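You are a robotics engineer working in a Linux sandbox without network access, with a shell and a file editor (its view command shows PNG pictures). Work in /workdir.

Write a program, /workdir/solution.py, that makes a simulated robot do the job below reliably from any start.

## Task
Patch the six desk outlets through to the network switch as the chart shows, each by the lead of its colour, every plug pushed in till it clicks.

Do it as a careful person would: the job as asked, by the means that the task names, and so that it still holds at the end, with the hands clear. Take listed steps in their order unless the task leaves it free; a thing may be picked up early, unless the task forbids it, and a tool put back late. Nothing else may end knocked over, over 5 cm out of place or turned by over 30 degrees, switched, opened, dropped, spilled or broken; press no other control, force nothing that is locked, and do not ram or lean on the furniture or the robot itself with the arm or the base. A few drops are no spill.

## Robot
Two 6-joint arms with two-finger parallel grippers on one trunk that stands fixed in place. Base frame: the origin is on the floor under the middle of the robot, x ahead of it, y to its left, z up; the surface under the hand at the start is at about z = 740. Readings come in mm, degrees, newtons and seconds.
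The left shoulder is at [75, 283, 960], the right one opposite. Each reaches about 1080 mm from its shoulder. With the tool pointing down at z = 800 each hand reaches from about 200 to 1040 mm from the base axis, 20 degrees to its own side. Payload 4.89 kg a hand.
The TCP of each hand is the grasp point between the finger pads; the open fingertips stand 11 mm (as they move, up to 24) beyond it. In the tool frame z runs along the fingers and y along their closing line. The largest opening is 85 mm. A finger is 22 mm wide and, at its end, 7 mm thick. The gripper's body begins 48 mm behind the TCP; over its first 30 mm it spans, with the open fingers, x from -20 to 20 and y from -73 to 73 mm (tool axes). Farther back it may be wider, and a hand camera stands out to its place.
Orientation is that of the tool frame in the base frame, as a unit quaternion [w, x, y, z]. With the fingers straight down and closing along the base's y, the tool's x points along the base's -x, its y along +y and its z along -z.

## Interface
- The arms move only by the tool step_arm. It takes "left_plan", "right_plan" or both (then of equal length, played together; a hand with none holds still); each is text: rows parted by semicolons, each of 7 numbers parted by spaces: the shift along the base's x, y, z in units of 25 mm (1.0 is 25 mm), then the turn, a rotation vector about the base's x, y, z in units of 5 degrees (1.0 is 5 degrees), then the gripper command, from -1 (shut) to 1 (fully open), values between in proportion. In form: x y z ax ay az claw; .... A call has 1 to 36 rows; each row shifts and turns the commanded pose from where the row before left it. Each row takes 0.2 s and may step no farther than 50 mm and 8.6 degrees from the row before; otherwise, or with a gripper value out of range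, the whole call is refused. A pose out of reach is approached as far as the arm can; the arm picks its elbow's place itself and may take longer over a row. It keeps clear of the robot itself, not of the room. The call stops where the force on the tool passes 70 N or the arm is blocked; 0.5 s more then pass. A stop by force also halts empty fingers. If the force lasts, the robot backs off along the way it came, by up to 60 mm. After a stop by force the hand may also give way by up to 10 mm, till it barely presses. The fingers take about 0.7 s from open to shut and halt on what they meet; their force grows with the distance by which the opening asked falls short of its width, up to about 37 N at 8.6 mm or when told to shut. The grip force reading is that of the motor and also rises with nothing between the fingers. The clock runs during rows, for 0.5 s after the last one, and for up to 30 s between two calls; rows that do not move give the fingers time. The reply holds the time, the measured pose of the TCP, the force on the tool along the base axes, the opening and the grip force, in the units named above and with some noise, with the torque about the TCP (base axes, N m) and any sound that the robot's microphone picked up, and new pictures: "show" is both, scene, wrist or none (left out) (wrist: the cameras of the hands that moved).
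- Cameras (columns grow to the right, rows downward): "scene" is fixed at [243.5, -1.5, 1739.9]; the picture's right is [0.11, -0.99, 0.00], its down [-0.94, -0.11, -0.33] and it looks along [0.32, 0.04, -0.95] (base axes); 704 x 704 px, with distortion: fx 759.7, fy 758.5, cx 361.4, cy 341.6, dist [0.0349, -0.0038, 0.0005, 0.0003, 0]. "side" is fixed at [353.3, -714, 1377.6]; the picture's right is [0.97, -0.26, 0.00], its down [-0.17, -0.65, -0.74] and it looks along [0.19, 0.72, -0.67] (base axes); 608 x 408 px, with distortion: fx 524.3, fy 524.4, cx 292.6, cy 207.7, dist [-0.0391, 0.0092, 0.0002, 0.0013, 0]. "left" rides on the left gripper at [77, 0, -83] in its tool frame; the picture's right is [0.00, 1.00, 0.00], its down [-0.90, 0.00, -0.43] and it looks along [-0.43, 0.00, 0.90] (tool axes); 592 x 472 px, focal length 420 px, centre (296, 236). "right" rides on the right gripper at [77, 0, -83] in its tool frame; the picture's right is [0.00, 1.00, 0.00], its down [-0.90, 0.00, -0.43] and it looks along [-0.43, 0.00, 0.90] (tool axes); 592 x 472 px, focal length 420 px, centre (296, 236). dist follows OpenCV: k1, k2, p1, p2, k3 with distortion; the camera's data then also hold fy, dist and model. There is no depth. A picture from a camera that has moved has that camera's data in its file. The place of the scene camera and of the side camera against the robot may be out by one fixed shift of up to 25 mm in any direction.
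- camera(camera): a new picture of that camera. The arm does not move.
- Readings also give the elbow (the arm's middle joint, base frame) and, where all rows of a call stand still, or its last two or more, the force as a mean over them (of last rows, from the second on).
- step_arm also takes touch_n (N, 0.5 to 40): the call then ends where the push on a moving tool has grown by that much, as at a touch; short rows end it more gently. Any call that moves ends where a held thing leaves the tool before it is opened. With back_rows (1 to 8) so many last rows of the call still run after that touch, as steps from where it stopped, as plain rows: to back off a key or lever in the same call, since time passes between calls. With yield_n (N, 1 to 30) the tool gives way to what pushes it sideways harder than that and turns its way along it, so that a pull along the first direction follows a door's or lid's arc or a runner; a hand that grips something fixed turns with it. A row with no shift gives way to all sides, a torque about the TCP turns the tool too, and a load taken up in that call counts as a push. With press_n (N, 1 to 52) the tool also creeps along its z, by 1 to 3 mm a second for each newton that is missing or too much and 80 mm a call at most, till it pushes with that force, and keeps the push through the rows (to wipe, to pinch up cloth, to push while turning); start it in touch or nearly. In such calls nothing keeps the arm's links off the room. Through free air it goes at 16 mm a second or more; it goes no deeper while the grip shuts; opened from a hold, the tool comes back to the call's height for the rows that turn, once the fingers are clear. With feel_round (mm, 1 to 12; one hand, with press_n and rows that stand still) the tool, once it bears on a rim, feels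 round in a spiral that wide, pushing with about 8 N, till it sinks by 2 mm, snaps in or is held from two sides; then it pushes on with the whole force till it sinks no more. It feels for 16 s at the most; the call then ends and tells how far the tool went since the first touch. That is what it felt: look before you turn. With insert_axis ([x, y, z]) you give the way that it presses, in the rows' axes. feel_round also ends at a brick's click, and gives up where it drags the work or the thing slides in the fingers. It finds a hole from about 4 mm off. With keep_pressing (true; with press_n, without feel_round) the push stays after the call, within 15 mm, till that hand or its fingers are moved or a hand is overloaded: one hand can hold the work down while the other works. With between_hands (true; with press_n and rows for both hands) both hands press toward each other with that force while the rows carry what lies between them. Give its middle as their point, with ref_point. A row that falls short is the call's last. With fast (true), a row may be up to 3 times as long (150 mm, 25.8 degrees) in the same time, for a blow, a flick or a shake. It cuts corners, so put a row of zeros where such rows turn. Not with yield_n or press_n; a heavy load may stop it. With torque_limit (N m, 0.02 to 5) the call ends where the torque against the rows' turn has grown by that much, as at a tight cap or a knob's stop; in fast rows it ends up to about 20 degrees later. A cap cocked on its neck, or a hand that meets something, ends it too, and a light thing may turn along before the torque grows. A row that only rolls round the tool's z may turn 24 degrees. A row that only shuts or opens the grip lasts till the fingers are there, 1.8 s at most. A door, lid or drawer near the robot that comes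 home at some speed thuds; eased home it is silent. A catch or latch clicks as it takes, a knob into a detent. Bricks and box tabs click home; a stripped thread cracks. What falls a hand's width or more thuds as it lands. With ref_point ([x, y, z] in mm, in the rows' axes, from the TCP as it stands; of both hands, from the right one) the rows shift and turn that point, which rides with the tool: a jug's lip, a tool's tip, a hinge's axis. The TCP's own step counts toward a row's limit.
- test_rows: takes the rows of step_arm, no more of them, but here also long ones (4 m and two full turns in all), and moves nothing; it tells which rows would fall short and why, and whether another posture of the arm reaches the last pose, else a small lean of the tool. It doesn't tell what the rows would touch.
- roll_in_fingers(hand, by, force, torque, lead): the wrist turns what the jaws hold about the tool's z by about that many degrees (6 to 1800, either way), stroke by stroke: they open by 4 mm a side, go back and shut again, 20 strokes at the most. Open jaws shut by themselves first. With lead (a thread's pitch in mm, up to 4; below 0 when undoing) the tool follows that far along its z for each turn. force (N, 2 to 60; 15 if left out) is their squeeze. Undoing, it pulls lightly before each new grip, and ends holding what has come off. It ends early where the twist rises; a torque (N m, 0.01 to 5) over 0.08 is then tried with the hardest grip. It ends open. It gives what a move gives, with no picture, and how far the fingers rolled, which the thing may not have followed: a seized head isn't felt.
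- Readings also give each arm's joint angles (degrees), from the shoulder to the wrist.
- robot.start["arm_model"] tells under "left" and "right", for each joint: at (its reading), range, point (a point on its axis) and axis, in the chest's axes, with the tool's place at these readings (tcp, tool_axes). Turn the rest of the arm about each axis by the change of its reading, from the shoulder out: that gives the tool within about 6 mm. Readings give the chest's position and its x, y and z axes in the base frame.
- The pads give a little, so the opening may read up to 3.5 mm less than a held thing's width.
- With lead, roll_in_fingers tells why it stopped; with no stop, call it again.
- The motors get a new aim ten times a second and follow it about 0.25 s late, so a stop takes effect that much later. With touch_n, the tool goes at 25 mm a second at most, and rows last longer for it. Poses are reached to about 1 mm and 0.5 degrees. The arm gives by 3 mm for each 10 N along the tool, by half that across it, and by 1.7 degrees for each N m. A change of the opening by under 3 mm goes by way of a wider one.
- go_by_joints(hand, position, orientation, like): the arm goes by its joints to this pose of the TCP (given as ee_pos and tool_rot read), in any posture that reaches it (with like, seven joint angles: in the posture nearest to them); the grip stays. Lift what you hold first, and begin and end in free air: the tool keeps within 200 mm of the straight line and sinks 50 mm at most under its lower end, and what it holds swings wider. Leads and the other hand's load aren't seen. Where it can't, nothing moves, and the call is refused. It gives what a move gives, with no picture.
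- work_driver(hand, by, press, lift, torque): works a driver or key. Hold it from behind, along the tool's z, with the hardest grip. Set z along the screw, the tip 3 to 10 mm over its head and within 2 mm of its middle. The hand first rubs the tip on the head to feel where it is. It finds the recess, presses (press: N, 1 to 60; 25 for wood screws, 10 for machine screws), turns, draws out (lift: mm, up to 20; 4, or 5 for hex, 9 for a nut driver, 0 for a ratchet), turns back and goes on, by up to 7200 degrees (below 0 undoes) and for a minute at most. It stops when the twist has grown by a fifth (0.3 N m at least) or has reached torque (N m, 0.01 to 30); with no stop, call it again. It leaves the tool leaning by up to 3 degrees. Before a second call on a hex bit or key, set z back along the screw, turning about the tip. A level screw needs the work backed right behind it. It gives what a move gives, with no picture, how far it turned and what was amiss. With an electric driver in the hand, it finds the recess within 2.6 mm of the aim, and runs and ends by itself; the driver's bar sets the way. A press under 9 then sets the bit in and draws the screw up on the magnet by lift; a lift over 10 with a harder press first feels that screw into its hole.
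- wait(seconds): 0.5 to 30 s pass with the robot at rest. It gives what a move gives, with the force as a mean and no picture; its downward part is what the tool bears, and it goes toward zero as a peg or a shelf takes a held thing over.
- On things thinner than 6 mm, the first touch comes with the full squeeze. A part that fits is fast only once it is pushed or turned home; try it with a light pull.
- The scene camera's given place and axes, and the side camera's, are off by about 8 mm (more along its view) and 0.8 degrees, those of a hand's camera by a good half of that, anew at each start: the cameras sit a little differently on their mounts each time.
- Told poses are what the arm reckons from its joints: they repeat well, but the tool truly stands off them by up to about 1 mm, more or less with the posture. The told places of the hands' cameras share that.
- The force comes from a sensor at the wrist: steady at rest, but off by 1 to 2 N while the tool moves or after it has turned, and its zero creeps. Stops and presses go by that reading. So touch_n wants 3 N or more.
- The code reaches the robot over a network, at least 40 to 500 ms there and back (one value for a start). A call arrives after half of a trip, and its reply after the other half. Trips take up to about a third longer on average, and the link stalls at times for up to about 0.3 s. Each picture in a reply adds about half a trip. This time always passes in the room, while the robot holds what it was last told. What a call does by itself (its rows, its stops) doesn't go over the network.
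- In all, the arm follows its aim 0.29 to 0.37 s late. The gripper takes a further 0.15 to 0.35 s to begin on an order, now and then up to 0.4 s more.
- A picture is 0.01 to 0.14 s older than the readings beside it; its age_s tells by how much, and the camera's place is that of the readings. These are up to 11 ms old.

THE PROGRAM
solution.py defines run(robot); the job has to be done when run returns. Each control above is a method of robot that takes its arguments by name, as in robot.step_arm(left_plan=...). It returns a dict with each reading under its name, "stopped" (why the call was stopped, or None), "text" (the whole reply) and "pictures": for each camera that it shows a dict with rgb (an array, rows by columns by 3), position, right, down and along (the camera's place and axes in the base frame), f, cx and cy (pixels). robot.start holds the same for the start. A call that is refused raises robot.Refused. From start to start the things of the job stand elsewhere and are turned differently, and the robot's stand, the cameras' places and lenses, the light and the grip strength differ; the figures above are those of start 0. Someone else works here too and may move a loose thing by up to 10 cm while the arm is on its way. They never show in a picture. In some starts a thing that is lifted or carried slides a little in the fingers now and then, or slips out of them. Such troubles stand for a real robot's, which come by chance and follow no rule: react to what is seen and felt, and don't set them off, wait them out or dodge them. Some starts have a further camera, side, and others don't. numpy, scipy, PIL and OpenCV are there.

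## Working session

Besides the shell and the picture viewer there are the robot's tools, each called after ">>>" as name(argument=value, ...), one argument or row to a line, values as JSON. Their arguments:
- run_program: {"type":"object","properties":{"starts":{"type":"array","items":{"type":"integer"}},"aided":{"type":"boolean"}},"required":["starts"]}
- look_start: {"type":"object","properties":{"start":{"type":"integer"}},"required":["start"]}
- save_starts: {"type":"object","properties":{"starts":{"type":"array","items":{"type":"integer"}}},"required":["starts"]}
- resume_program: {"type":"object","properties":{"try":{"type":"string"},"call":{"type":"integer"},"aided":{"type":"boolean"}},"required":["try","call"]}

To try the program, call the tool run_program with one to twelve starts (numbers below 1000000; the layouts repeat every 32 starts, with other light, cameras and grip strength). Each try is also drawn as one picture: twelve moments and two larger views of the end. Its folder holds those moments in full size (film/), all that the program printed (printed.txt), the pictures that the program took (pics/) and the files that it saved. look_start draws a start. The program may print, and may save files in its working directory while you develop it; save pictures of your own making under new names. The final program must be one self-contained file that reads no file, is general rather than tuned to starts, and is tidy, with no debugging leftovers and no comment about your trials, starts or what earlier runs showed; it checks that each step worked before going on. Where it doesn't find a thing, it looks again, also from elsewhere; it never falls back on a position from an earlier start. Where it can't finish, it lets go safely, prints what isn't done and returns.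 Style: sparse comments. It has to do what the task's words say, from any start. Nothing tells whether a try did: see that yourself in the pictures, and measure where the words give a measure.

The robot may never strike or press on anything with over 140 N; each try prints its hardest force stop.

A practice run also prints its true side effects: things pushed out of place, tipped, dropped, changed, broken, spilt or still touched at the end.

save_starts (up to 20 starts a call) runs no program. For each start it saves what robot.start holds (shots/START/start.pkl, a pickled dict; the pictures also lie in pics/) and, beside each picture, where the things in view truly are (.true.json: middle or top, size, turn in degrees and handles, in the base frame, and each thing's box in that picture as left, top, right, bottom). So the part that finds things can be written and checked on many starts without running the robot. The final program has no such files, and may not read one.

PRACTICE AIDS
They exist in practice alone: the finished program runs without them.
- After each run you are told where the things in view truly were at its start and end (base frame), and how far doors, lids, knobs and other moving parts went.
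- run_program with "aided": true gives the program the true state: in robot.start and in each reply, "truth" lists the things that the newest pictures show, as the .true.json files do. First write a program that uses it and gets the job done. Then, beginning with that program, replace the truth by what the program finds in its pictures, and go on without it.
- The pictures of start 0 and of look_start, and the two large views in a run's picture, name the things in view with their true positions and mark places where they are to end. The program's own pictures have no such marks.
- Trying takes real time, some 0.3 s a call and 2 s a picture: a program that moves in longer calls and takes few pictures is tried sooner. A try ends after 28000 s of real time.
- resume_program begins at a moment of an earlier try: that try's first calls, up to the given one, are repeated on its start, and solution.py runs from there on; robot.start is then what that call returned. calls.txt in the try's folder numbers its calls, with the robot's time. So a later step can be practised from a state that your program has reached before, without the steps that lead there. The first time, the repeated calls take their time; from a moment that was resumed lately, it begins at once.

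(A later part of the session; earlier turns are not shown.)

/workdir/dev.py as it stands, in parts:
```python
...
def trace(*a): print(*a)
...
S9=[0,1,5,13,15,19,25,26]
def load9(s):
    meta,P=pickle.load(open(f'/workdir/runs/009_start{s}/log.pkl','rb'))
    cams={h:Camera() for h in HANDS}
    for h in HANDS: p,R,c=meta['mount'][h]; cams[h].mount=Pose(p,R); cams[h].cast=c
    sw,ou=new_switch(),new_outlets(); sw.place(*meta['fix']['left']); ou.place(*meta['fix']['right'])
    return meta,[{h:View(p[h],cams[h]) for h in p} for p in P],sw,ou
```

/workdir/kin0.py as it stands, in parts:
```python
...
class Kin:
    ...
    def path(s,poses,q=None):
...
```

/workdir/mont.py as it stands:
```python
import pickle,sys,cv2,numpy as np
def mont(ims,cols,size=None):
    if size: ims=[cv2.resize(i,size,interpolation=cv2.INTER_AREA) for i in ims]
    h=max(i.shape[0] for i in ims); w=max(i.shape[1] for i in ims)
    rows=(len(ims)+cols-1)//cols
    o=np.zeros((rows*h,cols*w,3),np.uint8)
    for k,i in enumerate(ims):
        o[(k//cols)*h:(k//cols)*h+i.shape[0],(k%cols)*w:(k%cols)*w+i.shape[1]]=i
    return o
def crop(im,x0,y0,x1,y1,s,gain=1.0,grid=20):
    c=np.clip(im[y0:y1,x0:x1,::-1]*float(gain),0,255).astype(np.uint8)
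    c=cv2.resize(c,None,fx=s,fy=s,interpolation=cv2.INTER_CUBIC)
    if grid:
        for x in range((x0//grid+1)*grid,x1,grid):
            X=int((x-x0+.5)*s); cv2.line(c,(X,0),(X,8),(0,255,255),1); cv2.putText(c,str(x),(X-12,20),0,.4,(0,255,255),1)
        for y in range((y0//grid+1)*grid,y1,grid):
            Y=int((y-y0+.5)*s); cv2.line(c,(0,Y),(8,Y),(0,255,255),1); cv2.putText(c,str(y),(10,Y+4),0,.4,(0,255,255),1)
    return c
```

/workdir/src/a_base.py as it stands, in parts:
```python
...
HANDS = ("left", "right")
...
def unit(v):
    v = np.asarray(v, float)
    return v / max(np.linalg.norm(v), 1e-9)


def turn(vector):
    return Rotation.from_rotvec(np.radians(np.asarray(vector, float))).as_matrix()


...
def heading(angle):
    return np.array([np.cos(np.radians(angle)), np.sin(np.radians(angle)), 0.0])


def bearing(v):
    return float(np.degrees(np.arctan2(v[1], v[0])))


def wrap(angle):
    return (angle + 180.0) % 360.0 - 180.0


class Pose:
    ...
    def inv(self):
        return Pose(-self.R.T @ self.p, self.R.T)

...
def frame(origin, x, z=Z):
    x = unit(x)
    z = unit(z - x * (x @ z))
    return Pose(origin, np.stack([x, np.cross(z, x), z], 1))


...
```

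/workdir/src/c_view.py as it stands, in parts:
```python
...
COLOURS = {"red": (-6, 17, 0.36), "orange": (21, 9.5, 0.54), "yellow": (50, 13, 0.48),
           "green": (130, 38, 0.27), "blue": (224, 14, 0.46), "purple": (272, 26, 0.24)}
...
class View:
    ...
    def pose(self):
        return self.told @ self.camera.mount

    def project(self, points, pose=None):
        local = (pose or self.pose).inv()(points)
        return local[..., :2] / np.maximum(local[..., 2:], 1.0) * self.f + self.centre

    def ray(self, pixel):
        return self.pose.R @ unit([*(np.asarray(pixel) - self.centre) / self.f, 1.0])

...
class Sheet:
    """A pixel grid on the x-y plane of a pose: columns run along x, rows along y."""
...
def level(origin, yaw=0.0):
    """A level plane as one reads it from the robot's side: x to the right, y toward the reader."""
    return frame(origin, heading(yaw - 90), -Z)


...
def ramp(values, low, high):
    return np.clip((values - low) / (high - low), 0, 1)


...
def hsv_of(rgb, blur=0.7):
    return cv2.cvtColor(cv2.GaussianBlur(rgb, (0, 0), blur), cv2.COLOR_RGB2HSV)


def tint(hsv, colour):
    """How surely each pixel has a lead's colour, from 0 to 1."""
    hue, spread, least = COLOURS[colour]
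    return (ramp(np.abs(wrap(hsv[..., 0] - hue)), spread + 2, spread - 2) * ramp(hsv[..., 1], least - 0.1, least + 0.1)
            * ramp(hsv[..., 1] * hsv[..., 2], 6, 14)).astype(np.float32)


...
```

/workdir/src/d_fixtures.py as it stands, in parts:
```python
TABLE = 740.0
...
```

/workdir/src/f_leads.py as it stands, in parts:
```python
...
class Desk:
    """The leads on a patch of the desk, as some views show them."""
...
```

View /workdir/tmp/a.png

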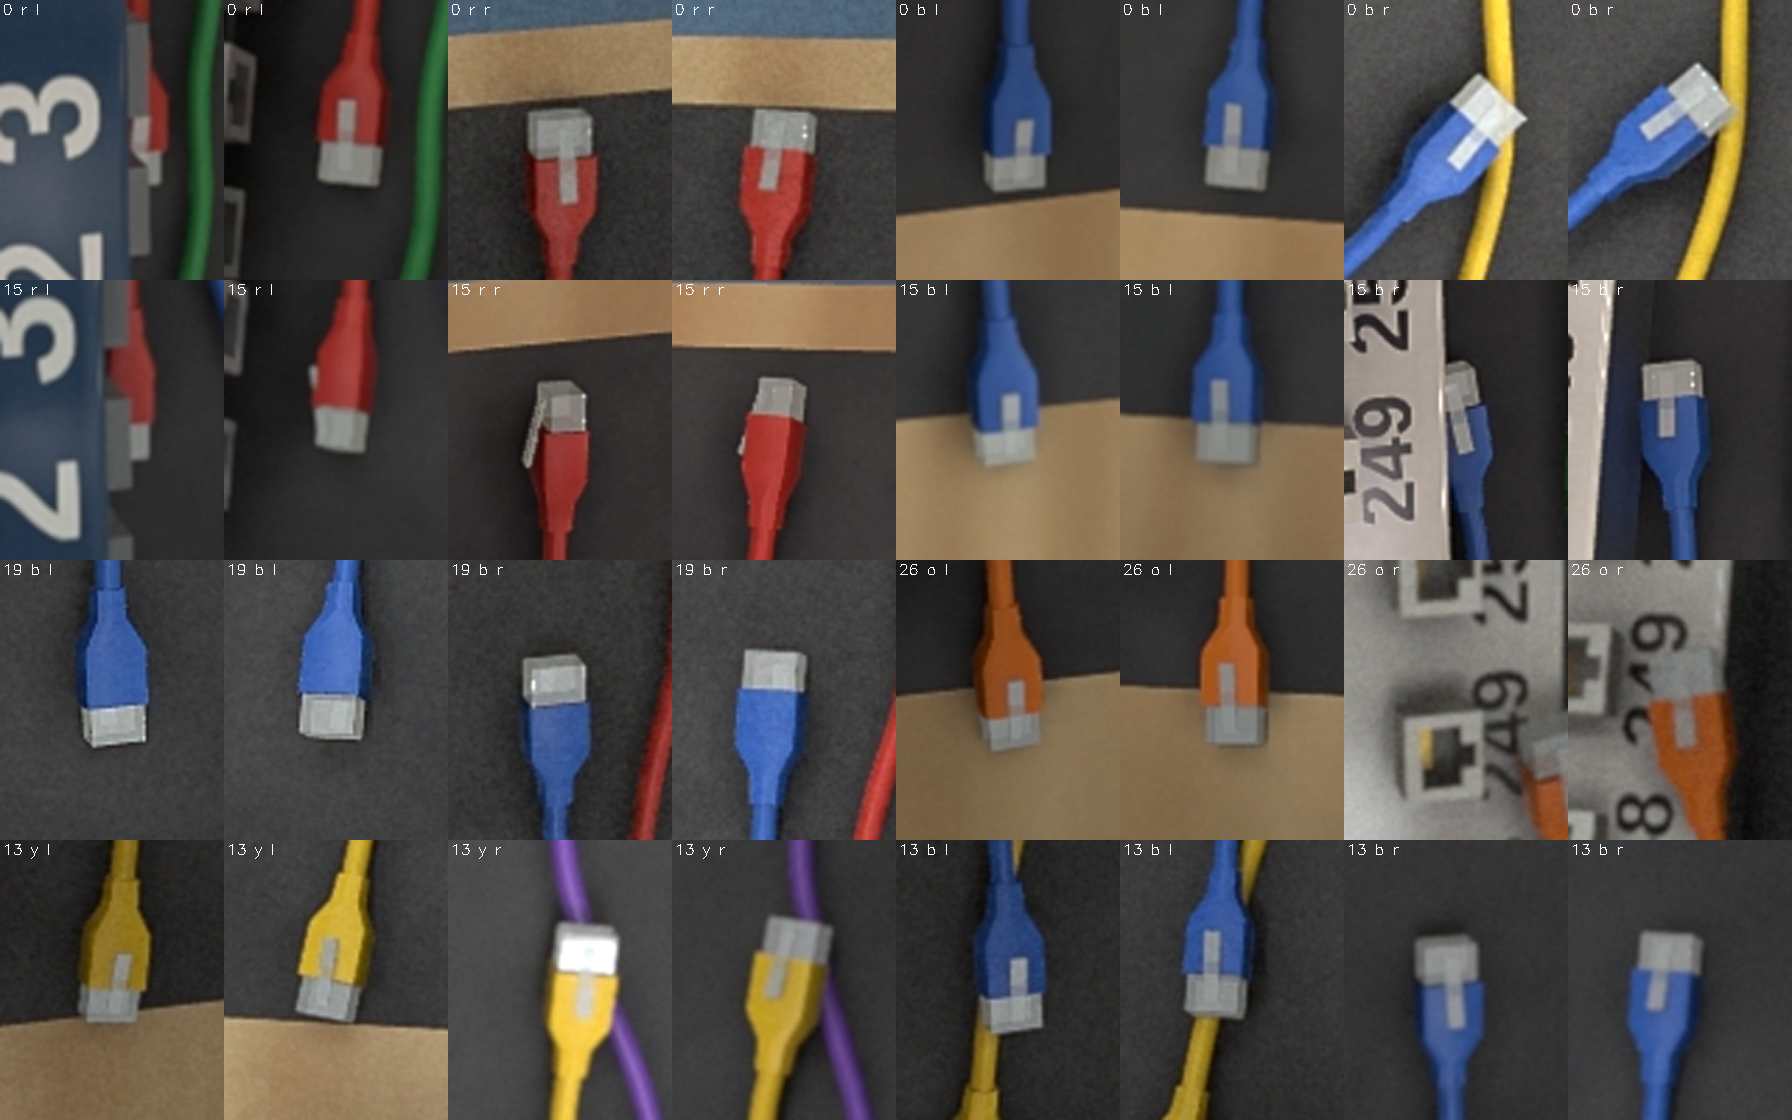

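```bash
cd /workdir && cat > src/g_plug.py <<'E'


def prism(*sections):
    """The corners of a body given by its cross sections (x, half width, bottom, top)."""
    return np.array([(x, side * half, z) for x, half, *ends in sections for side in (-1, 1) for z in ends], float)


BOOT = prism((0, 6.85, -5, 5), (-12, 6.85, -5, 5), (-18, 3.5, -3.5, 3.5))
NECK = np.array([(x, *r * heading(angle)[:2]) for x, r in ((-17, 3.6), (-34, 2.8)) for angle in range(0, 360, 45)])
NOSE = prism((0, 5.85, -4, 4), (8, 5.85, -4, 4))
LATCH = prism((6.5, 1.6, 4, 5), (-7, 1.6, 6.8, 7.8))


class Silhouette:
    """The coloured part of a plug as one view shows it, to be compared with a plug's shape."""

    def __init__(self, view, colour, rough):
        self.view = view
        hsv = hsv_of(view.rgb, 0.6)
        self.scale = view.f[0] / np.linalg.norm(rough.p - view.pose.p)
        window = view.project(rough(prism((12, 15, -5, 5), (-27, 15, -5, 5))))
        inside = cv2.fillConvexPoly(np.zeros(hsv.shape[:2], np.uint8), cv2.convexHull(window.astype(np.int32)), 1)
        step = max(1, int(self.scale / 1.2))
        self.pixels = np.argwhere(inside[::step, ::step])[:, ::-1] * step
        hsv = hsv[self.pixels[:, 1], self.pixels[:, 0]]
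        tinted, chroma = tint(hsv, colour), hsv[:, 1] * hsv[:, 2]
        strong = np.median(chroma[tinted > 0.5]) if (tinted > 0.5).any() else 255
        self.seen = np.minimum(2 * tinted, ramp(chroma / strong, 0.25, 0.7))
        self.weight = (step / self.scale) * (1 - 0.6 * np.max([tint(hsv, c) for c in COLOURS if c != colour], 0))

    def cover(self, corners):
        hull = cv2.convexHull(self.view.project(corners).astype(np.float32))[:, 0].astype(float)
        edges = np.roll(hull, -1, 0) - hull
        inward = edges[:, ::-1] * [-1, 1] / (np.linalg.norm(edges, axis=1, keepdims=True) + 1e-9)
        return ramp((self.pixels @ inward.T - (hull * inward).sum(1)).min(1), -1.2, 1.2)

    def misfit(self, plug):
        eye = plug.inv()(self.view.pose.p)
        shape = np.maximum(self.cover(plug(BOOT)), self.cover(plug(NECK)))
        for part, in_front in ((NOSE, eye[0] > 0), (LATCH, eye[2] > 5)):
            if in_front:
                shape = shape * (1 - self.cover(plug(part)))
        return (shape - self.seen) * self.weight


def nearest_point(starts, directions):
    across = [np.eye(3) - np.outer(d, d) for d in directions]
    return np.linalg.solve(sum(across), sum(a @ s for a, s in zip(across, starts)))


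def refine(function, x, steps, rounds):
    """Gauss-Newton with given difference steps; returns the parameters and the sum of squares."""
    x, now = np.array(x, float), function(x)
    for _ in range(rounds):
        slopes = np.stack([function(x + step) - now for step in np.diag(steps)], 1)
        change = -steps * np.linalg.solve(slopes.T @ slopes + 1e-3 * np.eye(len(x)), slopes.T @ now)
        trials = [(x + share * change, function(x + share * change)) for share in (1.0, 2.0)]
        better, then = min(trials, key=lambda t: t[1] @ t[1])
        if then @ then > 0.998 * now @ now:
            break
        x, now = better, then
    return x, now @ now


def fit_plug(views, colour, rough):
    """A plug's pose, how many quarter turns it is rolled from latch up, and the misfit in mm2 for each view."""
    silhouettes = [Silhouette(view, colour, rough) for view in views]

    def pose_of(x, quarters):
        return Pose(x[:3], turn(x[3] * Z) @ turn(x[4] * Y) @ turn((x[5] + 90 * quarters) * X))

    def misfit(x, quarters):
        leanings = [(x[2] - rough.p[2]) / 4, x[4] / 8, x[5] / 8]
        return np.concatenate([s.misfit(pose_of(x, quarters)) for s in silhouettes] + [leanings])

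    steps, start = np.array([0.2, 0.2, 0.3, 0.8, 1.5, 1.5]), [*rough.p, bearing(rough.R[:, 0]), 0, 0]
    start = refine(lambda x: misfit(x, 2), start, steps, 6)[0]
    fits = [(*refine(lambda x: misfit(x, q), [*start[:5], 0], steps, 8), q) for q in range(4)]
    x, cost, quarters = min(fits, key=lambda fit: fit[1])
    trace("fit", colour, x, [round(f[1], 1) for f in fits])
    rest = TABLE + (6.85 if quarters % 2 else 5)
    if x[2] < rest + 1.8 and abs(x[4]) < 7 and abs(x[5]) < 10:
        flat = refine(lambda y: misfit([y[0], y[1], rest, y[2], 0, 0], quarters), x[[0, 1, 3]], steps[[0, 1, 3]], 6)[0]
        x = [flat[0], flat[1], rest, flat[2], 0, 0]
    return pose_of(x, quarters), quarters, cost / len(views)


def find_plug(views, colour, near, switch, outlets):
    """The rough pose of a plug close to an expected one, from where its end lies in each view."""
    ends = []
    for view in views:
        sheet = Sheet(level(near.p), (-90, 90), (-90, 90), 0.7)
        lead = Desk([view], sheet, switch, outlets).lead(colour)
        plugs = [p for p in (lead.plugs.values() if lead else ()) if p and p.R[:, 0] @ near.R[:, 0] > 0.5]
        plugs = [p for p in plugs if np.linalg.norm(p.p - near.p) < 60]
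        if not plugs:
            return None
        ends.append(min(plugs, key=lambda p: np.linalg.norm(p.p - near.p)))
    rays = [unit(end.p - view.pose.p) for end, view in zip(ends, views)]
    place = nearest_point([end.p for end in ends], rays)
    if not TABLE - 6 < place[2] < TABLE + 100:
        return None
    if place[2] < TABLE + 12:
        place = np.mean([end.p + ray * (TABLE + 5.5 - end.p[2]) / ray[2] for end, ray in zip(ends, rays)], 0)
    return frame(place, sum(end.R[:, 0] for end in ends))
E
cat > tmp/c8.py <<'E'
import sys; sys.path.insert(0,'/workdir')
from dev import *
import builtins
E_=[];last=[None]
def tr(*a): last[0]=a
import dev; dev.trace=tr
for s in S9:
    meta,V,sw,ou=load9(s); t=time.time()
    T=[o for o in json.load(open(f'shots/{s}/pics/000_scene.true.json'))['things'] if 'plug' in o['name']]
    for k,(c,pl) in enumerate(meta['plugs']):
        for h in HANDS:
            vs=[V[meta['n']+2*k+o][h] for o in (0,1)]
            r=find_plug(vs,c,Pose(*pl[h]),sw,ou)
            if r is None: print(s,c,h,'not found',pl[h][0]); continue
            p,q,cost=fit_plug(vs,c,r); ctr=p([-7,0,0]); x=last[0][2]
            o=min(T,key=lambda o:np.linalg.norm(np.array(o['centre'])-ctr)); e=p.R.T@(ctr-o['centre']) if c!='purple' else np.zeros(3)
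            ey=wrap(bearing(p.R[:,0])-o['yaw']+90)
            if c!='purple' and q==0 and o['centre'][2]==745 and cost<20: E_.append([h=='left',*e,ey,x[2]-745,x[4],x[5],cost,min(last[0][3][1:])/2])
            if q or cost>12 or np.abs(e).max()>1.6 or p.p[2]!=745: print(s,c,h,'q',q,'err',e,'fit',x[2:],'truez',o['centre'][2],last[0][3])
    print('time',round((time.time()-t)/12,2))
E_=np.array(E_)
for h in (1,0): print(E_[E_[:,0]==h].mean(0),'\n',E_[E_[:,0]==h].std(0))
E
python3 tmp/c8.py 2>&1 | sed 's/np.float64//g'
```

```text
0 red left not found [696.52 192.9  744.  ]
0 red right q 0 err [-1.07  0.31  0.  ] fit [745.1  -91.14   1.26   1.15] truez 745.0 [(29.3), (105.7), (76.1), (103.5)]
0 orange left q 0 err [-1.23 -0.21  0.  ] fit [745.61  85.73  -1.02   0.75] truez 745.0 [(43.1), (85.2), (89.2), (87.2)]
0 orange right q 0 err [-0.57  0.25  0.  ] fit [745.39 -92.66   0.87   1.03] truez 745.0 [(33.9), (110.8), (85.1), (108.8)]
0 yellow left q 0 err [-0.22  0.21  0.  ] fit [745.37  87.95  -0.15   0.28] truez 745.0 [(35.6), (88.2), (78.3), (88.4)]
0 yellow right q 0 err [-0.27 -0.63  0.  ] fit [745.25 -91.86   1.11   1.17] truez 745.0 [(29.8), (108.8), (77.2), (106.6)]
0 green left q 0 err [-1.19 -0.33  0.  ] fit [745.31  88.28  -0.38   1.55] truez 745.0 [(41.7), (86.6), (87.4), (88.3)]
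0 green right q 0 err [-0.53  0.23  0.  ] fit [745.18 -91.5    0.79   0.48] truez 745.0 [(38.6), (101.4), (89.6), (95.2)]
0 blue left q 0 err [-0.57 -0.41  0.  ] fit [745.25  89.56  -1.55   2.41] truez 745.0 [(51.9), (94.0), (103.0), (96.3)]
0 blue right q 0 err [-1.25  0.04  0.18] fit [ 750.06 -135.64    1.17    1.42] truez 750.0 [(53.5), (112.6), (110.1), (111.4)]
0 purple left q 0 err [0. 0. 0.] fit [745.53  81.87  -0.41   0.15] truez 745.0 [(39.3), (80.4), (82.8), (80.7)]
0 purple right q 0 err [0. 0. 0.] fit [745.5  -96.44   0.82   1.45] truez 745.0 [(35.5), (94.9), (82.9), (89.2)]
time 0.58
1 red left q 0 err [-0.43  0.67  0.  ] fit [745.3   88.44   2.19   2.93] truez 745.0 [(92.9), (104.8), (131.5), (117.9)]
1 red right q 0 err [-0.51  0.45  0.  ] fit [745.33 -90.18   1.26   1.21] truez 745.0 [(32.3), (93.0), (81.2), (89.1)]
1 orange left q 0 err [-0.19  0.02  0.  ] fit [745.65  82.95  -1.08   0.75] truez 745.0 [(41.9), (94.3), (90.2), (96.6)]
1 orange right q 0 err [-1.25 -0.14 -0.09] fit [746.43 -87.49   4.5   10.84] truez 747.0 [(36.9), (100.5), (88.0), (102.4)]
1 yellow left q 0 err [ 0.12 -0.13 -1.  ] fit [745.86  93.81   1.76   0.  ] truez 746.0 [(38.0), (94.9), (84.4), (96.5)]
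1 yellow right q 0 err [-0.79  0.54  0.  ] fit [745.52 -95.58   0.45   0.67] truez 745.0 [(32.3), (116.7), (80.0), (113.9)]
1 green left q 0 err [-0.12  0.34  0.  ] fit [745.22  91.96  -1.01   2.75] truez 745.0 [(37.9), (86.6), (83.6), (89.0)]
1 green right q 0 err [-0.89  0.18  0.  ] fit [745.2  -86.99   0.78   1.61] truez 745.0 [(32.6), (96.9), (80.4), (93.0)]
1 blue left q 0 err [0.02 0.36 0.  ] fit [745.46  94.77  -1.62   2.56] truez 745.0 [(46.9), (97.6), (98.7), (98.5)]
1 blue right q 0 err [-1.39 -0.06  0.  ] fit [745.32 -98.57   0.58   1.91] truez 745.0 [(41.9), (105.1), (95.2), (99.8)]
1 purple left q 0 err [0. 0. 0.] fit [745.25 101.13   0.05   0.25] truez 746.0 [(28.6), (92.1), (71.7), (94.5)]
1 purple right q 0 err [0. 0. 0.] fit [745.42 -91.21   1.59   3.62] truez 745.0 [(47.0), (86.7), (94.0), (81.1)]
time 1.04
5 red left q 0 err [0.45 1.41 0.  ] fit [744.25  82.83  -0.33   0.62] truez 745.0 [(35.9), (84.6), (77.4), (86.4)]
5 red right q 0 err [-0.08 -0.41 -1.  ] fit [ 745.94 -110.26    5.29    0.08] truez 746.0 [(35.2), (97.0), (80.2), (94.6)]
5 orange left q 0 err [0.67 0.65 0.  ] fit [744.62  88.25  -1.14   1.4 ] truez 745.0 [(40.6), (92.6), (88.9), (95.2)]
5 orange right q 0 err [-0.59 -0.61  0.  ] fit [745.76 -92.36   1.51   1.46] truez 745.0 [(38.8), (106.0), (91.8), (103.6)]
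5 yellow left q 0 err [0.3  1.16 0.  ] fit [744.58  90.1   -0.55  -0.03] truez 745.0 [(34.4), (90.1), (78.1), (91.2)]
5 yellow right q 0 err [-0.1  -0.12  0.  ] fit [746.35 -90.18   1.06   1.  ] truez 745.0 [(32.3), (100.1), (79.7), (98.6)]
5 blue left q 0 err [0.14 1.39 0.  ] fit [744.81  89.    -1.45   3.43] truez 745.0 [(57.4), (92.6), (104.7), (96.4)]
5 blue right q 0 err [-0.88 -0.85  0.  ] fit [745.34 -86.85   1.87   6.86] truez 745.0 [(69.7), (95.3), (123.0), (90.3)]
5 purple left q 0 err [0. 0. 0.] fit [744.41  95.82  -0.61   0.51] truez 745.0 [(37.2), (83.9), (79.6), (85.6)]
5 purple right q 0 err [0. 0. 0.] fit [746.01 -82.16   2.03   4.96] truez 745.0 [(43.8), (86.2), (91.5), (83.5)]
time 1.04
13 red left q 0 err [ 0.61 -0.17  0.  ] fit [745.61  91.59  -0.34   0.12] truez 745.0 [(39.9), (90.5), (84.1), (91.7)]
13 red right q 0 err [-1.24 -0.54  0.  ] fit [746.15 -86.15   4.23  -2.25] truez 745.0 [(35.7), (102.9), (83.5), (99.6)]
13 orange left q 0 err [ 0.36 -0.39  0.  ] fit [745.12  96.09  -0.25   0.28] truez 745.0 [(41.7), (98.3), (91.3), (99.2)]
13 orange right q 0 err [-0.96  0.15  0.  ] fit [746.75 -88.39   0.42   2.35] truez 745.0 [(44.6), (111.0), (98.3), (109.3)]
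13 yellow left q 0 err [ 0.33 -0.23  0.  ] fit [745.55  82.66  -1.54  -0.24] truez 745.0 [(41.6), (88.9), (86.6), (88.2)]
13 yellow right q 0 err [-0.08 -0.37  0.43] fit [750.71 -95.83  -2.15  -2.15] truez 750.0 [(50.6), (105.8), (106.0), (100.8)]
13 green left q 0 err [ 0.2  -0.79 -1.  ] fit [745.63  91.78   1.43   2.22] truez 746.0 [(56.0), (82.1), (99.9), (83.2)]
13 green right q 0 err [-0.31 -0.22  0.  ] fit [746.18 -95.33   1.28   1.31] truez 745.0 [(39.6), (97.9), (88.8), (95.7)]
13 blue left q 0 err [ 0.62 -0.11 -0.12] fit [751.44  92.29  -4.21  -1.36] truez 751.0 [(53.9), (101.4), (105.2), (99.0)]
13 blue right q 0 err [-1.34 -0.03  0.  ] fit [746.76 -89.2   -0.38   4.74] truez 745.0 [(48.8), (112.5), (104.1), (109.3)]
13 purple left q 0 err [0. 0. 0.] fit [745.94 100.85  -0.51  -1.29] truez 751.0 [(41.0), (93.4), (88.8), (93.6)]
13 purple right q 0 err [0. 0. 0.] fit [746.48 -77.79   1.84   3.33] truez 745.0 [(27.2), (105.0), (72.6), (103.6)]
time 1.1
15 red left q 3 err [ 0.   -0.58  1.84] fit [748.04  91.96  -0.23  14.24] truez 747.0 [(189.1), (119.5), (189.9), (101.5)]
15 red right q 3 err [-0.21  0.15  0.18] fit [747.41 -92.03   0.92   2.01] truez 747.0 [(128.4), (28.9), (84.6), (20.0)]
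15 orange left q 0 err [-0.89  0.59  0.  ] fit [744.93  95.06  -1.08   1.16] truez 745.0 [(32.2), (97.8), (80.8), (101.1)]
15 orange right q 0 err [-0.23  0.25  0.  ] fit [745.97 -84.19   1.2    0.72] truez 745.0 [(29.8), (113.1), (80.8), (110.0)]
15 yellow left q 0 err [-0.78 -0.52  0.  ] fit [745.45  80.58  -0.94   0.37] truez 745.0 [(34.6), (94.9), (82.1), (95.4)]
15 yellow right q 0 err [-0.89  0.69  0.  ] fit [745.74 -99.63   1.4    0.35] truez 745.0 [(31.7), (103.4), (79.5), (102.1)]
15 green left q 0 err [-0.04  0.32  0.  ] fit [745.13  97.77  -1.     2.37] truez 745.0 [(32.8), (91.6), (76.9), (95.3)]
15 green right q 0 err [-0.58 -0.1   0.  ] fit [745.64 -92.37   0.04   1.22] truez 745.0 [(40.6), (95.8), (90.8), (92.1)]
15 blue left q 0 err [-0.43  0.29  0.  ] fit [744.98  93.06  -0.22   1.06] truez 745.0 [(54.0), (97.3), (106.2), (102.6)]
15 blue right not found [ 697.97 -134.77  744.  ]
15 purple left q 0 err [0. 0. 0.] fit [745.55  83.15  -0.26   0.87] truez 745.0 [(34.4), (86.8), (78.3), (88.9)]
15 purple right q 0 err [0. 0. 0.] fit [746.02 -95.72   0.87   0.9 ] truez 745.0 [(32.2), (97.4), (82.2), (94.3)]
time 1.18
19 red left q 0 err [-1.06  0.54  0.  ] fit [744.45  86.3   -0.65   0.36] truez 745.0 [(42.6), (83.3), (85.6), (83.5)]
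19 red right q 0 err [-0.82  0.1   0.  ] fit [745.18 -96.92   0.83   1.35] truez 745.0 [(31.8), (100.7), (78.0), (99.6)]
19 orange left q 0 err [-0.55 -0.17  0.  ] fit [744.75  86.43  -0.73   0.48] truez 745.0 [(35.3), (96.5), (80.1), (97.8)]
19 orange right q 0 err [-0.55 -0.54  0.  ] fit [745.87 -92.62   0.55   1.1 ] truez 745.0 [(41.3), (109.6), (94.4), (105.4)]
19 yellow left q 0 err [-0.17  0.67  0.  ] fit [745.71  90.49  -0.01  -0.79] truez 745.0 [(25.1), (108.8), (68.5), (109.6)]
19 yellow right q 0 err [-0.86  0.2   0.  ] fit [745.7  -89.31   1.01   1.66] truez 745.0 [(32.4), (106.5), (82.8), (106.8)]
19 green left q 0 err [-0.32 -0.18  0.  ] fit [745.14  81.88   0.33   0.4 ] truez 745.0 [(58.2), (71.4), (91.3), (73.8)]
19 green right q 0 err [-0.67  0.07  0.  ] fit [745.73 -99.78   0.57   1.19] truez 745.0 [(37.9), (95.3), (87.2), (92.9)]
19 blue left q 3 err [-0.86 -1.85  0.2 ] fit [746.3   89.56  -4.81  -1.15] truez 745.0 [(78.3), (26.6), (39.0), (23.6)]
19 blue right q 3 err [-0.21 -1.85  0.21] fit [746.31 -88.7   -1.57   0.37] truez 745.0 [(77.7), (37.7), (33.1), (29.4)]
19 purple left q 0 err [0. 0. 0.] fit [744.29  93.29  -0.18   3.37] truez 745.0 [(57.4), (71.2), (98.2), (70.2)]
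19 purple right q 0 err [0. 0. 0.] fit [745.86 -93.48   0.58   1.68] truez 745.0 [(37.1), (91.3), (81.9), (84.1)]
time 1.41
25 orange left q 0 err [-0.49  1.46  0.  ] fit [744.31  93.02  -0.79   0.25] truez 745.0 [(43.2), (88.0), (88.4), (89.0)]
25 orange right q 0 err [-1.17 -0.09  0.  ] fit [745.59 -85.68   0.6    2.83] truez 745.0 [(39.1), (105.1), (91.1), (101.4)]
25 yellow left q 0 err [-0.19  2.3   0.  ] fit [745.17  95.28  -0.82   0.59] truez 745.0 [(38.1), (89.6), (82.4), (89.2)]
25 yellow right q 0 err [-0.51 -0.16  0.  ] fit [745.23 -84.62   0.22   2.37] truez 745.0 [(31.8), (103.4), (80.7), (102.1)]
25 green left q 0 err [-0.69  1.26  0.  ] fit [744.16  92.12   1.72   4.49] truez 745.0 [(86.5), (91.7), (128.3), (99.8)]
25 green right q 0 err [-0.53  0.    0.  ] fit [746.13 -87.61   0.83   1.95] truez 745.0 [(37.2), (98.3), (88.0), (93.4)]
25 blue left q 0 err [-0.75  1.68  0.  ] fit [744.86  94.62  -1.23   1.91] truez 745.0 [(53.7), (88.1), (101.4), (88.0)]
25 blue right q 0 err [-0.38  0.04  0.  ] fit [745.93 -88.29  -0.18   4.81] truez 745.0 [(45.5), (104.6), (97.5), (101.0)]
25 purple left q 0 err [0. 0. 0.] fit [745.    95.41  -0.24  -0.22] truez 745.0 [(40.6), (79.6), (81.3), (79.0)]
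25 purple right q 0 err [0. 0. 0.] fit [745.64 -83.29   1.01   3.81] truez 747.0 [(33.5), (96.5), (80.1), (94.0)]
time 1.18
26 red left q 0 err [-1.73  0.57  0.  ] fit [744.18  80.99  -1.03   0.29] truez 745.0 [(43.3), (83.2), (86.3), (83.3)]
26 red right q 0 err [-0.95 -0.25  0.  ] fit [745.76 -91.92   1.3    1.82] truez 745.0 [(32.2), (108.9), (77.6), (106.7)]
26 orange left q 0 err [-1.69  0.63  0.  ] fit [744.34  93.    -2.43   0.81] truez 745.0 [(35.6), (92.9), (80.3), (95.1)]
26 orange right q 0 err [-1.22 -0.47  0.78] fit [778.72 -78.21  -9.54   1.44] truez 777.0 [(47.5), (117.2), (100.8), (110.8)]
26 yellow left q 0 err [-1.13  0.74  0.  ] fit [745.27  86.03  -1.21   0.09] truez 745.0 [(43.5), (84.2), (87.0), (84.2)]
26 yellow right q 0 err [-1.26 -0.16  0.  ] fit [745.49 -93.27   1.08   1.15] truez 745.0 [(35.7), (110.5), (83.0), (108.9)]
26 green left q 0 err [-1.52  1.67  0.  ] fit [744.31 103.81  -2.11   2.11] truez 745.0 [(43.3), (85.6), (85.1), (87.3)]
26 green right q 0 err [-0.72 -0.55  0.  ] fit [745.8  -90.29   0.05   1.15] truez 745.0 [(37.1), (102.9), (87.8), (98.0)]
26 blue left q 0 err [-1.22  0.98 -1.  ] fit [744.28  97.75   0.42   1.59] truez 746.0 [(47.7), (88.9), (94.6), (89.9)]
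26 blue right q 0 err [-1.11 -0.24  0.  ] fit [745.87 -86.95  -0.26   4.64] truez 745.0 [(46.8), (118.3), (100.8), (115.1)]
26 purple left q 0 err [0. 0. 0.] fit [744.06 110.27   1.54  -1.13] truez 745.0 [(28.9), (90.0), (68.7), (91.8)]
26 purple right q 0 err [0. 0. 0.] fit [745.52 -83.31   1.31   3.9 ] truez 745.0 [(36.2), (101.0), (81.4), (97.9)]
time 1.15
[ 1.   -0.27  0.56  0.    0.16  0.04 -0.78  0.73 17.39 39.69] 
 [0.   0.61 0.74 0.   0.34 0.46 0.6  0.94 1.8  2.  ]
[ 0.   -0.7  -0.    0.    0.58  0.62  1.08  1.15 17.09 41.59] 
 [0.   0.32 0.36 0.   0.55 0.36 0.78 0.93 1.62 2.33]
```

```bash
cd /workdir && ls && wc -l src/*.py && cat build.sh dev.py && cat src/a_base.py src/b_arm.py
```

```text
build.sh
dev.py
kin0.py
lib0.py
mont.py
pics
runs
shots
show.py
solution.py
src
start0
tmp
   80 src/a_base.py
   66 src/b_arm.py
  114 src/c_view.py
  136 src/d_fixtures.py
   72 src/e_chart.py
   97 src/f_leads.py
  105 src/g_plug.py
   24 src/j_job.py
   31 src/z_exp.py
  725 total
#!/bin/sh
cd /workdir && cat src/*.py > solution.py && python3 -c "import solution" && rm -rf __pycache__ && wc -l solution.py
import glob,pickle,json,sys,time
for _f in sorted(glob.glob('/workdir/src/*.py')): exec(compile(open(_f).read(),_f,'exec'))
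from mont import mont
np.set_printoptions(precision=2,suppress=True,linewidth=200)
def u8(im,g=1): return np.clip(im[...,::-1]*g,0,255).astype(np.uint8).copy()
S8=[1,5,6,13,15,16,19,20,23,25,26,31]
def log8(s): return pickle.load(open(f'/workdir/runs/008_start{s}/log.pkl','rb'))
def picof(path):
    d=json.load(open(path[:-4]+'.json')); d['rgb']=cv2.imread(path)[...,::-1]; return d
def trace(*a): print(*a)
def survey8(s):
    L=log8(s); cams={h:Camera() for h in HANDS}
    for h in HANDS: cams[h].balance([r['pictures'][h] for r in L[:2]])
    return cams,[View(r['pictures'][h],cams[h]) for r in L[:2] for h in HANDS],L
BGR={'red':(0,0,255),'orange':(0,140,255),'yellow':(0,255,255),'green':(0,255,0),'blue':(255,120,0),'purple':(255,0,200)}
def drawdesk(desk,views,leads):
    im=u8(desk.sheet.draw(views),1.3)
    for l in leads:
        if l is None: continue
        cv2.polylines(im,[desk.sheet.pixel(l.line).round().astype(np.int32)],False,(255,255,255),1)
        for p in l.plugs.values():
            if p is not None:
                a,b=desk.sheet.pixel(p([[0,0,0],[25,0,0]])).round().astype(int); cv2.arrowedLine(im,tuple(a),tuple(b),BGR[l.colour],1)
    return im
S9=[0,1,5,13,15,19,25,26]
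def load9(s):
    meta,P=pickle.load(open(f'/workdir/runs/009_start{s}/log.pkl','rb'))
    cams={h:Camera() for h in HANDS}
    for h in HANDS: p,R,c=meta['mount'][h]; cams[h].mount=Pose(p,R); cams[h].cast=c
    sw,ou=new_switch(),new_outlets(); sw.place(*meta['fix']['left']); ou.place(*meta['fix']['right'])
    return meta,[{h:View(p[h],cams[h]) for h in p} for p in P],sw,ou
"""Patches six desk outlets to a network switch as the chart behind them shows.

The left hand serves the switch and the right hand the outlets. Lengths are in mm, angles in degrees.
A plug's frame has its origin in the middle of the boot's front face, x toward the nose and z toward the latch;
a jack's frame is that of a plug seated in it.
"""
import itertools

import cv2
import numpy as np
from scipy import ndimage, sparse
from scipy.optimize import least_squares, linear_sum_assignment
from scipy.sparse.csgraph import connected_components, dijkstra, minimum_spanning_tree
from scipy.spatial import cKDTree
from scipy.spatial.transform import Rotation

HANDS = ("left", "right")
SIDE = {"left": 1.0, "right": -1.0}
X, Y, Z = np.eye(3)
DOWN = np.diag([-1.0, 1.0, -1.0])


def unit(v):
    v = np.asarray(v, float)
    return v / max(np.linalg.norm(v), 1e-9)


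def turn(vector):
    return Rotation.from_rotvec(np.radians(np.asarray(vector, float))).as_matrix()


def turn_of(matrix):
    return np.degrees(Rotation.from_matrix(matrix).as_rotvec())


def heading(angle):
    return np.array([np.cos(np.radians(angle)), np.sin(np.radians(angle)), 0.0])


def bearing(v):
    return float(np.degrees(np.arctan2(v[1], v[0])))


def wrap(angle):
    return (angle + 180.0) % 360.0 - 180.0


class Pose:
    def __init__(self, p=(0, 0, 0), R=np.eye(3)):
        self.p, self.R = np.array(p, float), np.array(R, float)

    def __matmul__(self, other):
        return Pose(self.p + self.R @ other.p, self.R @ other.R)

    def __call__(self, points):
        return np.asarray(points, float) @ self.R.T + self.p

    def inv(self):
        return Pose(-self.R.T @ self.p, self.R.T)

    def moved(self, shift):
        return Pose(self.p + shift, self.R)


def frame(origin, x, z=Z):
    x = unit(x)
    z = unit(z - x * (x @ z))
    return Pose(origin, np.stack([x, np.cross(z, x), z], 1))


def lean_and_yaw(R):
    """Splits a tool orientation into its lean from straight down (a rotation vector) and its yaw."""
    axis = np.cross(-Z, R[:, 2])
    lean = unit(axis) * np.degrees(np.arctan2(np.linalg.norm(axis), -R[2, 2]))
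    return lean, bearing(-(turn(-lean) @ R)[:, 0])


def tool_pose(p, yaw=0.0, lean=(0, 0, 0)):
    return Pose(p, turn(lean) @ turn(yaw * Z) @ DOWN)


class Arms:
    """Moves the arms and keeps track of the commanded poses, from which each call's rows go on."""

    def __init__(self, robot):
        self.robot, self.reply = robot, robot.start
        self.aim = {h: self.pose(h) for h in HANDS}
        self.gap = {h: 85.0 for h in HANDS}

    def pose(self, hand):
        w, x, y, z = self.reply[hand + "_tool_rot"]
        return Pose(self.reply[hand + "_ee_pos"], Rotation.from_quat([x, y, z, w]).as_matrix())

    def force(self, hand):
        return np.array(self.reply[hand + "_wrist_force"], float)

    def opening(self, hand):
        return self.reply[hand + "_opening"]

    def heard(self, sound):
        return any(line.startswith("heard") and sound in line for line in self.reply["text"].splitlines())

    def move(self, ways, gaps=None, step=40.0, swing=8.0, rest=1, look=False, **options):
        """Takes each hand through its list of poses; lean and yaw change apart, so the wrist never winds up."""
        self.gap.update(gaps or {})
        ways = {h: w if isinstance(w, list) else [w] for h, w in ways.items()}
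        ways.update({h: [self.aim[h]] for h in gaps or {} if h not in ways})
        tracks = {h: [self.aim[h]] for h in ways}
        for k in range(max(map(len, ways.values()))):
            legs = {h: (tracks[h][-1], w[min(k, len(w) - 1)]) for h, w in ways.items()}
            count = max(rows_needed(a, b, step, swing) for a, b in legs.values())
            for h, (a, b) in legs.items():
                tracks[h] += [between(a, b, (i + 1) / count) for i in range(count)]
        for track in tracks.values():
            track += [track[-1]] * rest
        total = len(next(iter(tracks.values()))) - 1
        for first in range(0, total, 36):
            last = min(first + 36, total)
            plans = {h + "_plan": self.rows(h, t[first:last + 1]) for h, t in tracks.items()}
            if look and last == total:
                plans["show"] = "wrist"
            self.reply = self.robot.step_arm(**plans, **options)
            if self.reply["stopped"]:
                self.aim.update({h: self.pose(h) for h in tracks})
                return False
            self.aim.update({h: t[last] for h, t in tracks.items()})
        return True

    def rows(self, hand, track):
        claw = np.clip(self.gap[hand] / 42.5 - 1, -1, 1)
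        rows = [[*(b.p - a.p) / 25, *turn_of(b.R @ a.R.T) / 5, claw] for a, b in zip(track, track[1:])]
        return ";".join(" ".join("%.5f" % v for v in row) for row in rows)


def between(a, b, t):
    (lean_a, yaw_a), (lean_b, yaw_b) = lean_and_yaw(a.R), lean_and_yaw(b.R)
    return tool_pose(a.p + t * (b.p - a.p), yaw_a + t * (yaw_b - yaw_a), lean_a + t * (lean_b - lean_a))


def rows_needed(a, b, step, swing):
    (lean_a, yaw_a), (lean_b, yaw_b) = lean_and_yaw(a.R), lean_and_yaw(b.R)
    angle = np.hypot(np.linalg.norm(lean_b - lean_a), yaw_b - yaw_a)
    if max(np.linalg.norm(lean_a), np.linalg.norm(lean_b)) > 20:
        angle = max(angle, 0.85 * (np.linalg.norm(lean_b - lean_a) + abs(yaw_b - yaw_a)))
    return max(1, int(np.ceil(max(np.linalg.norm(b.p - a.p) / step, angle / swing))))
```

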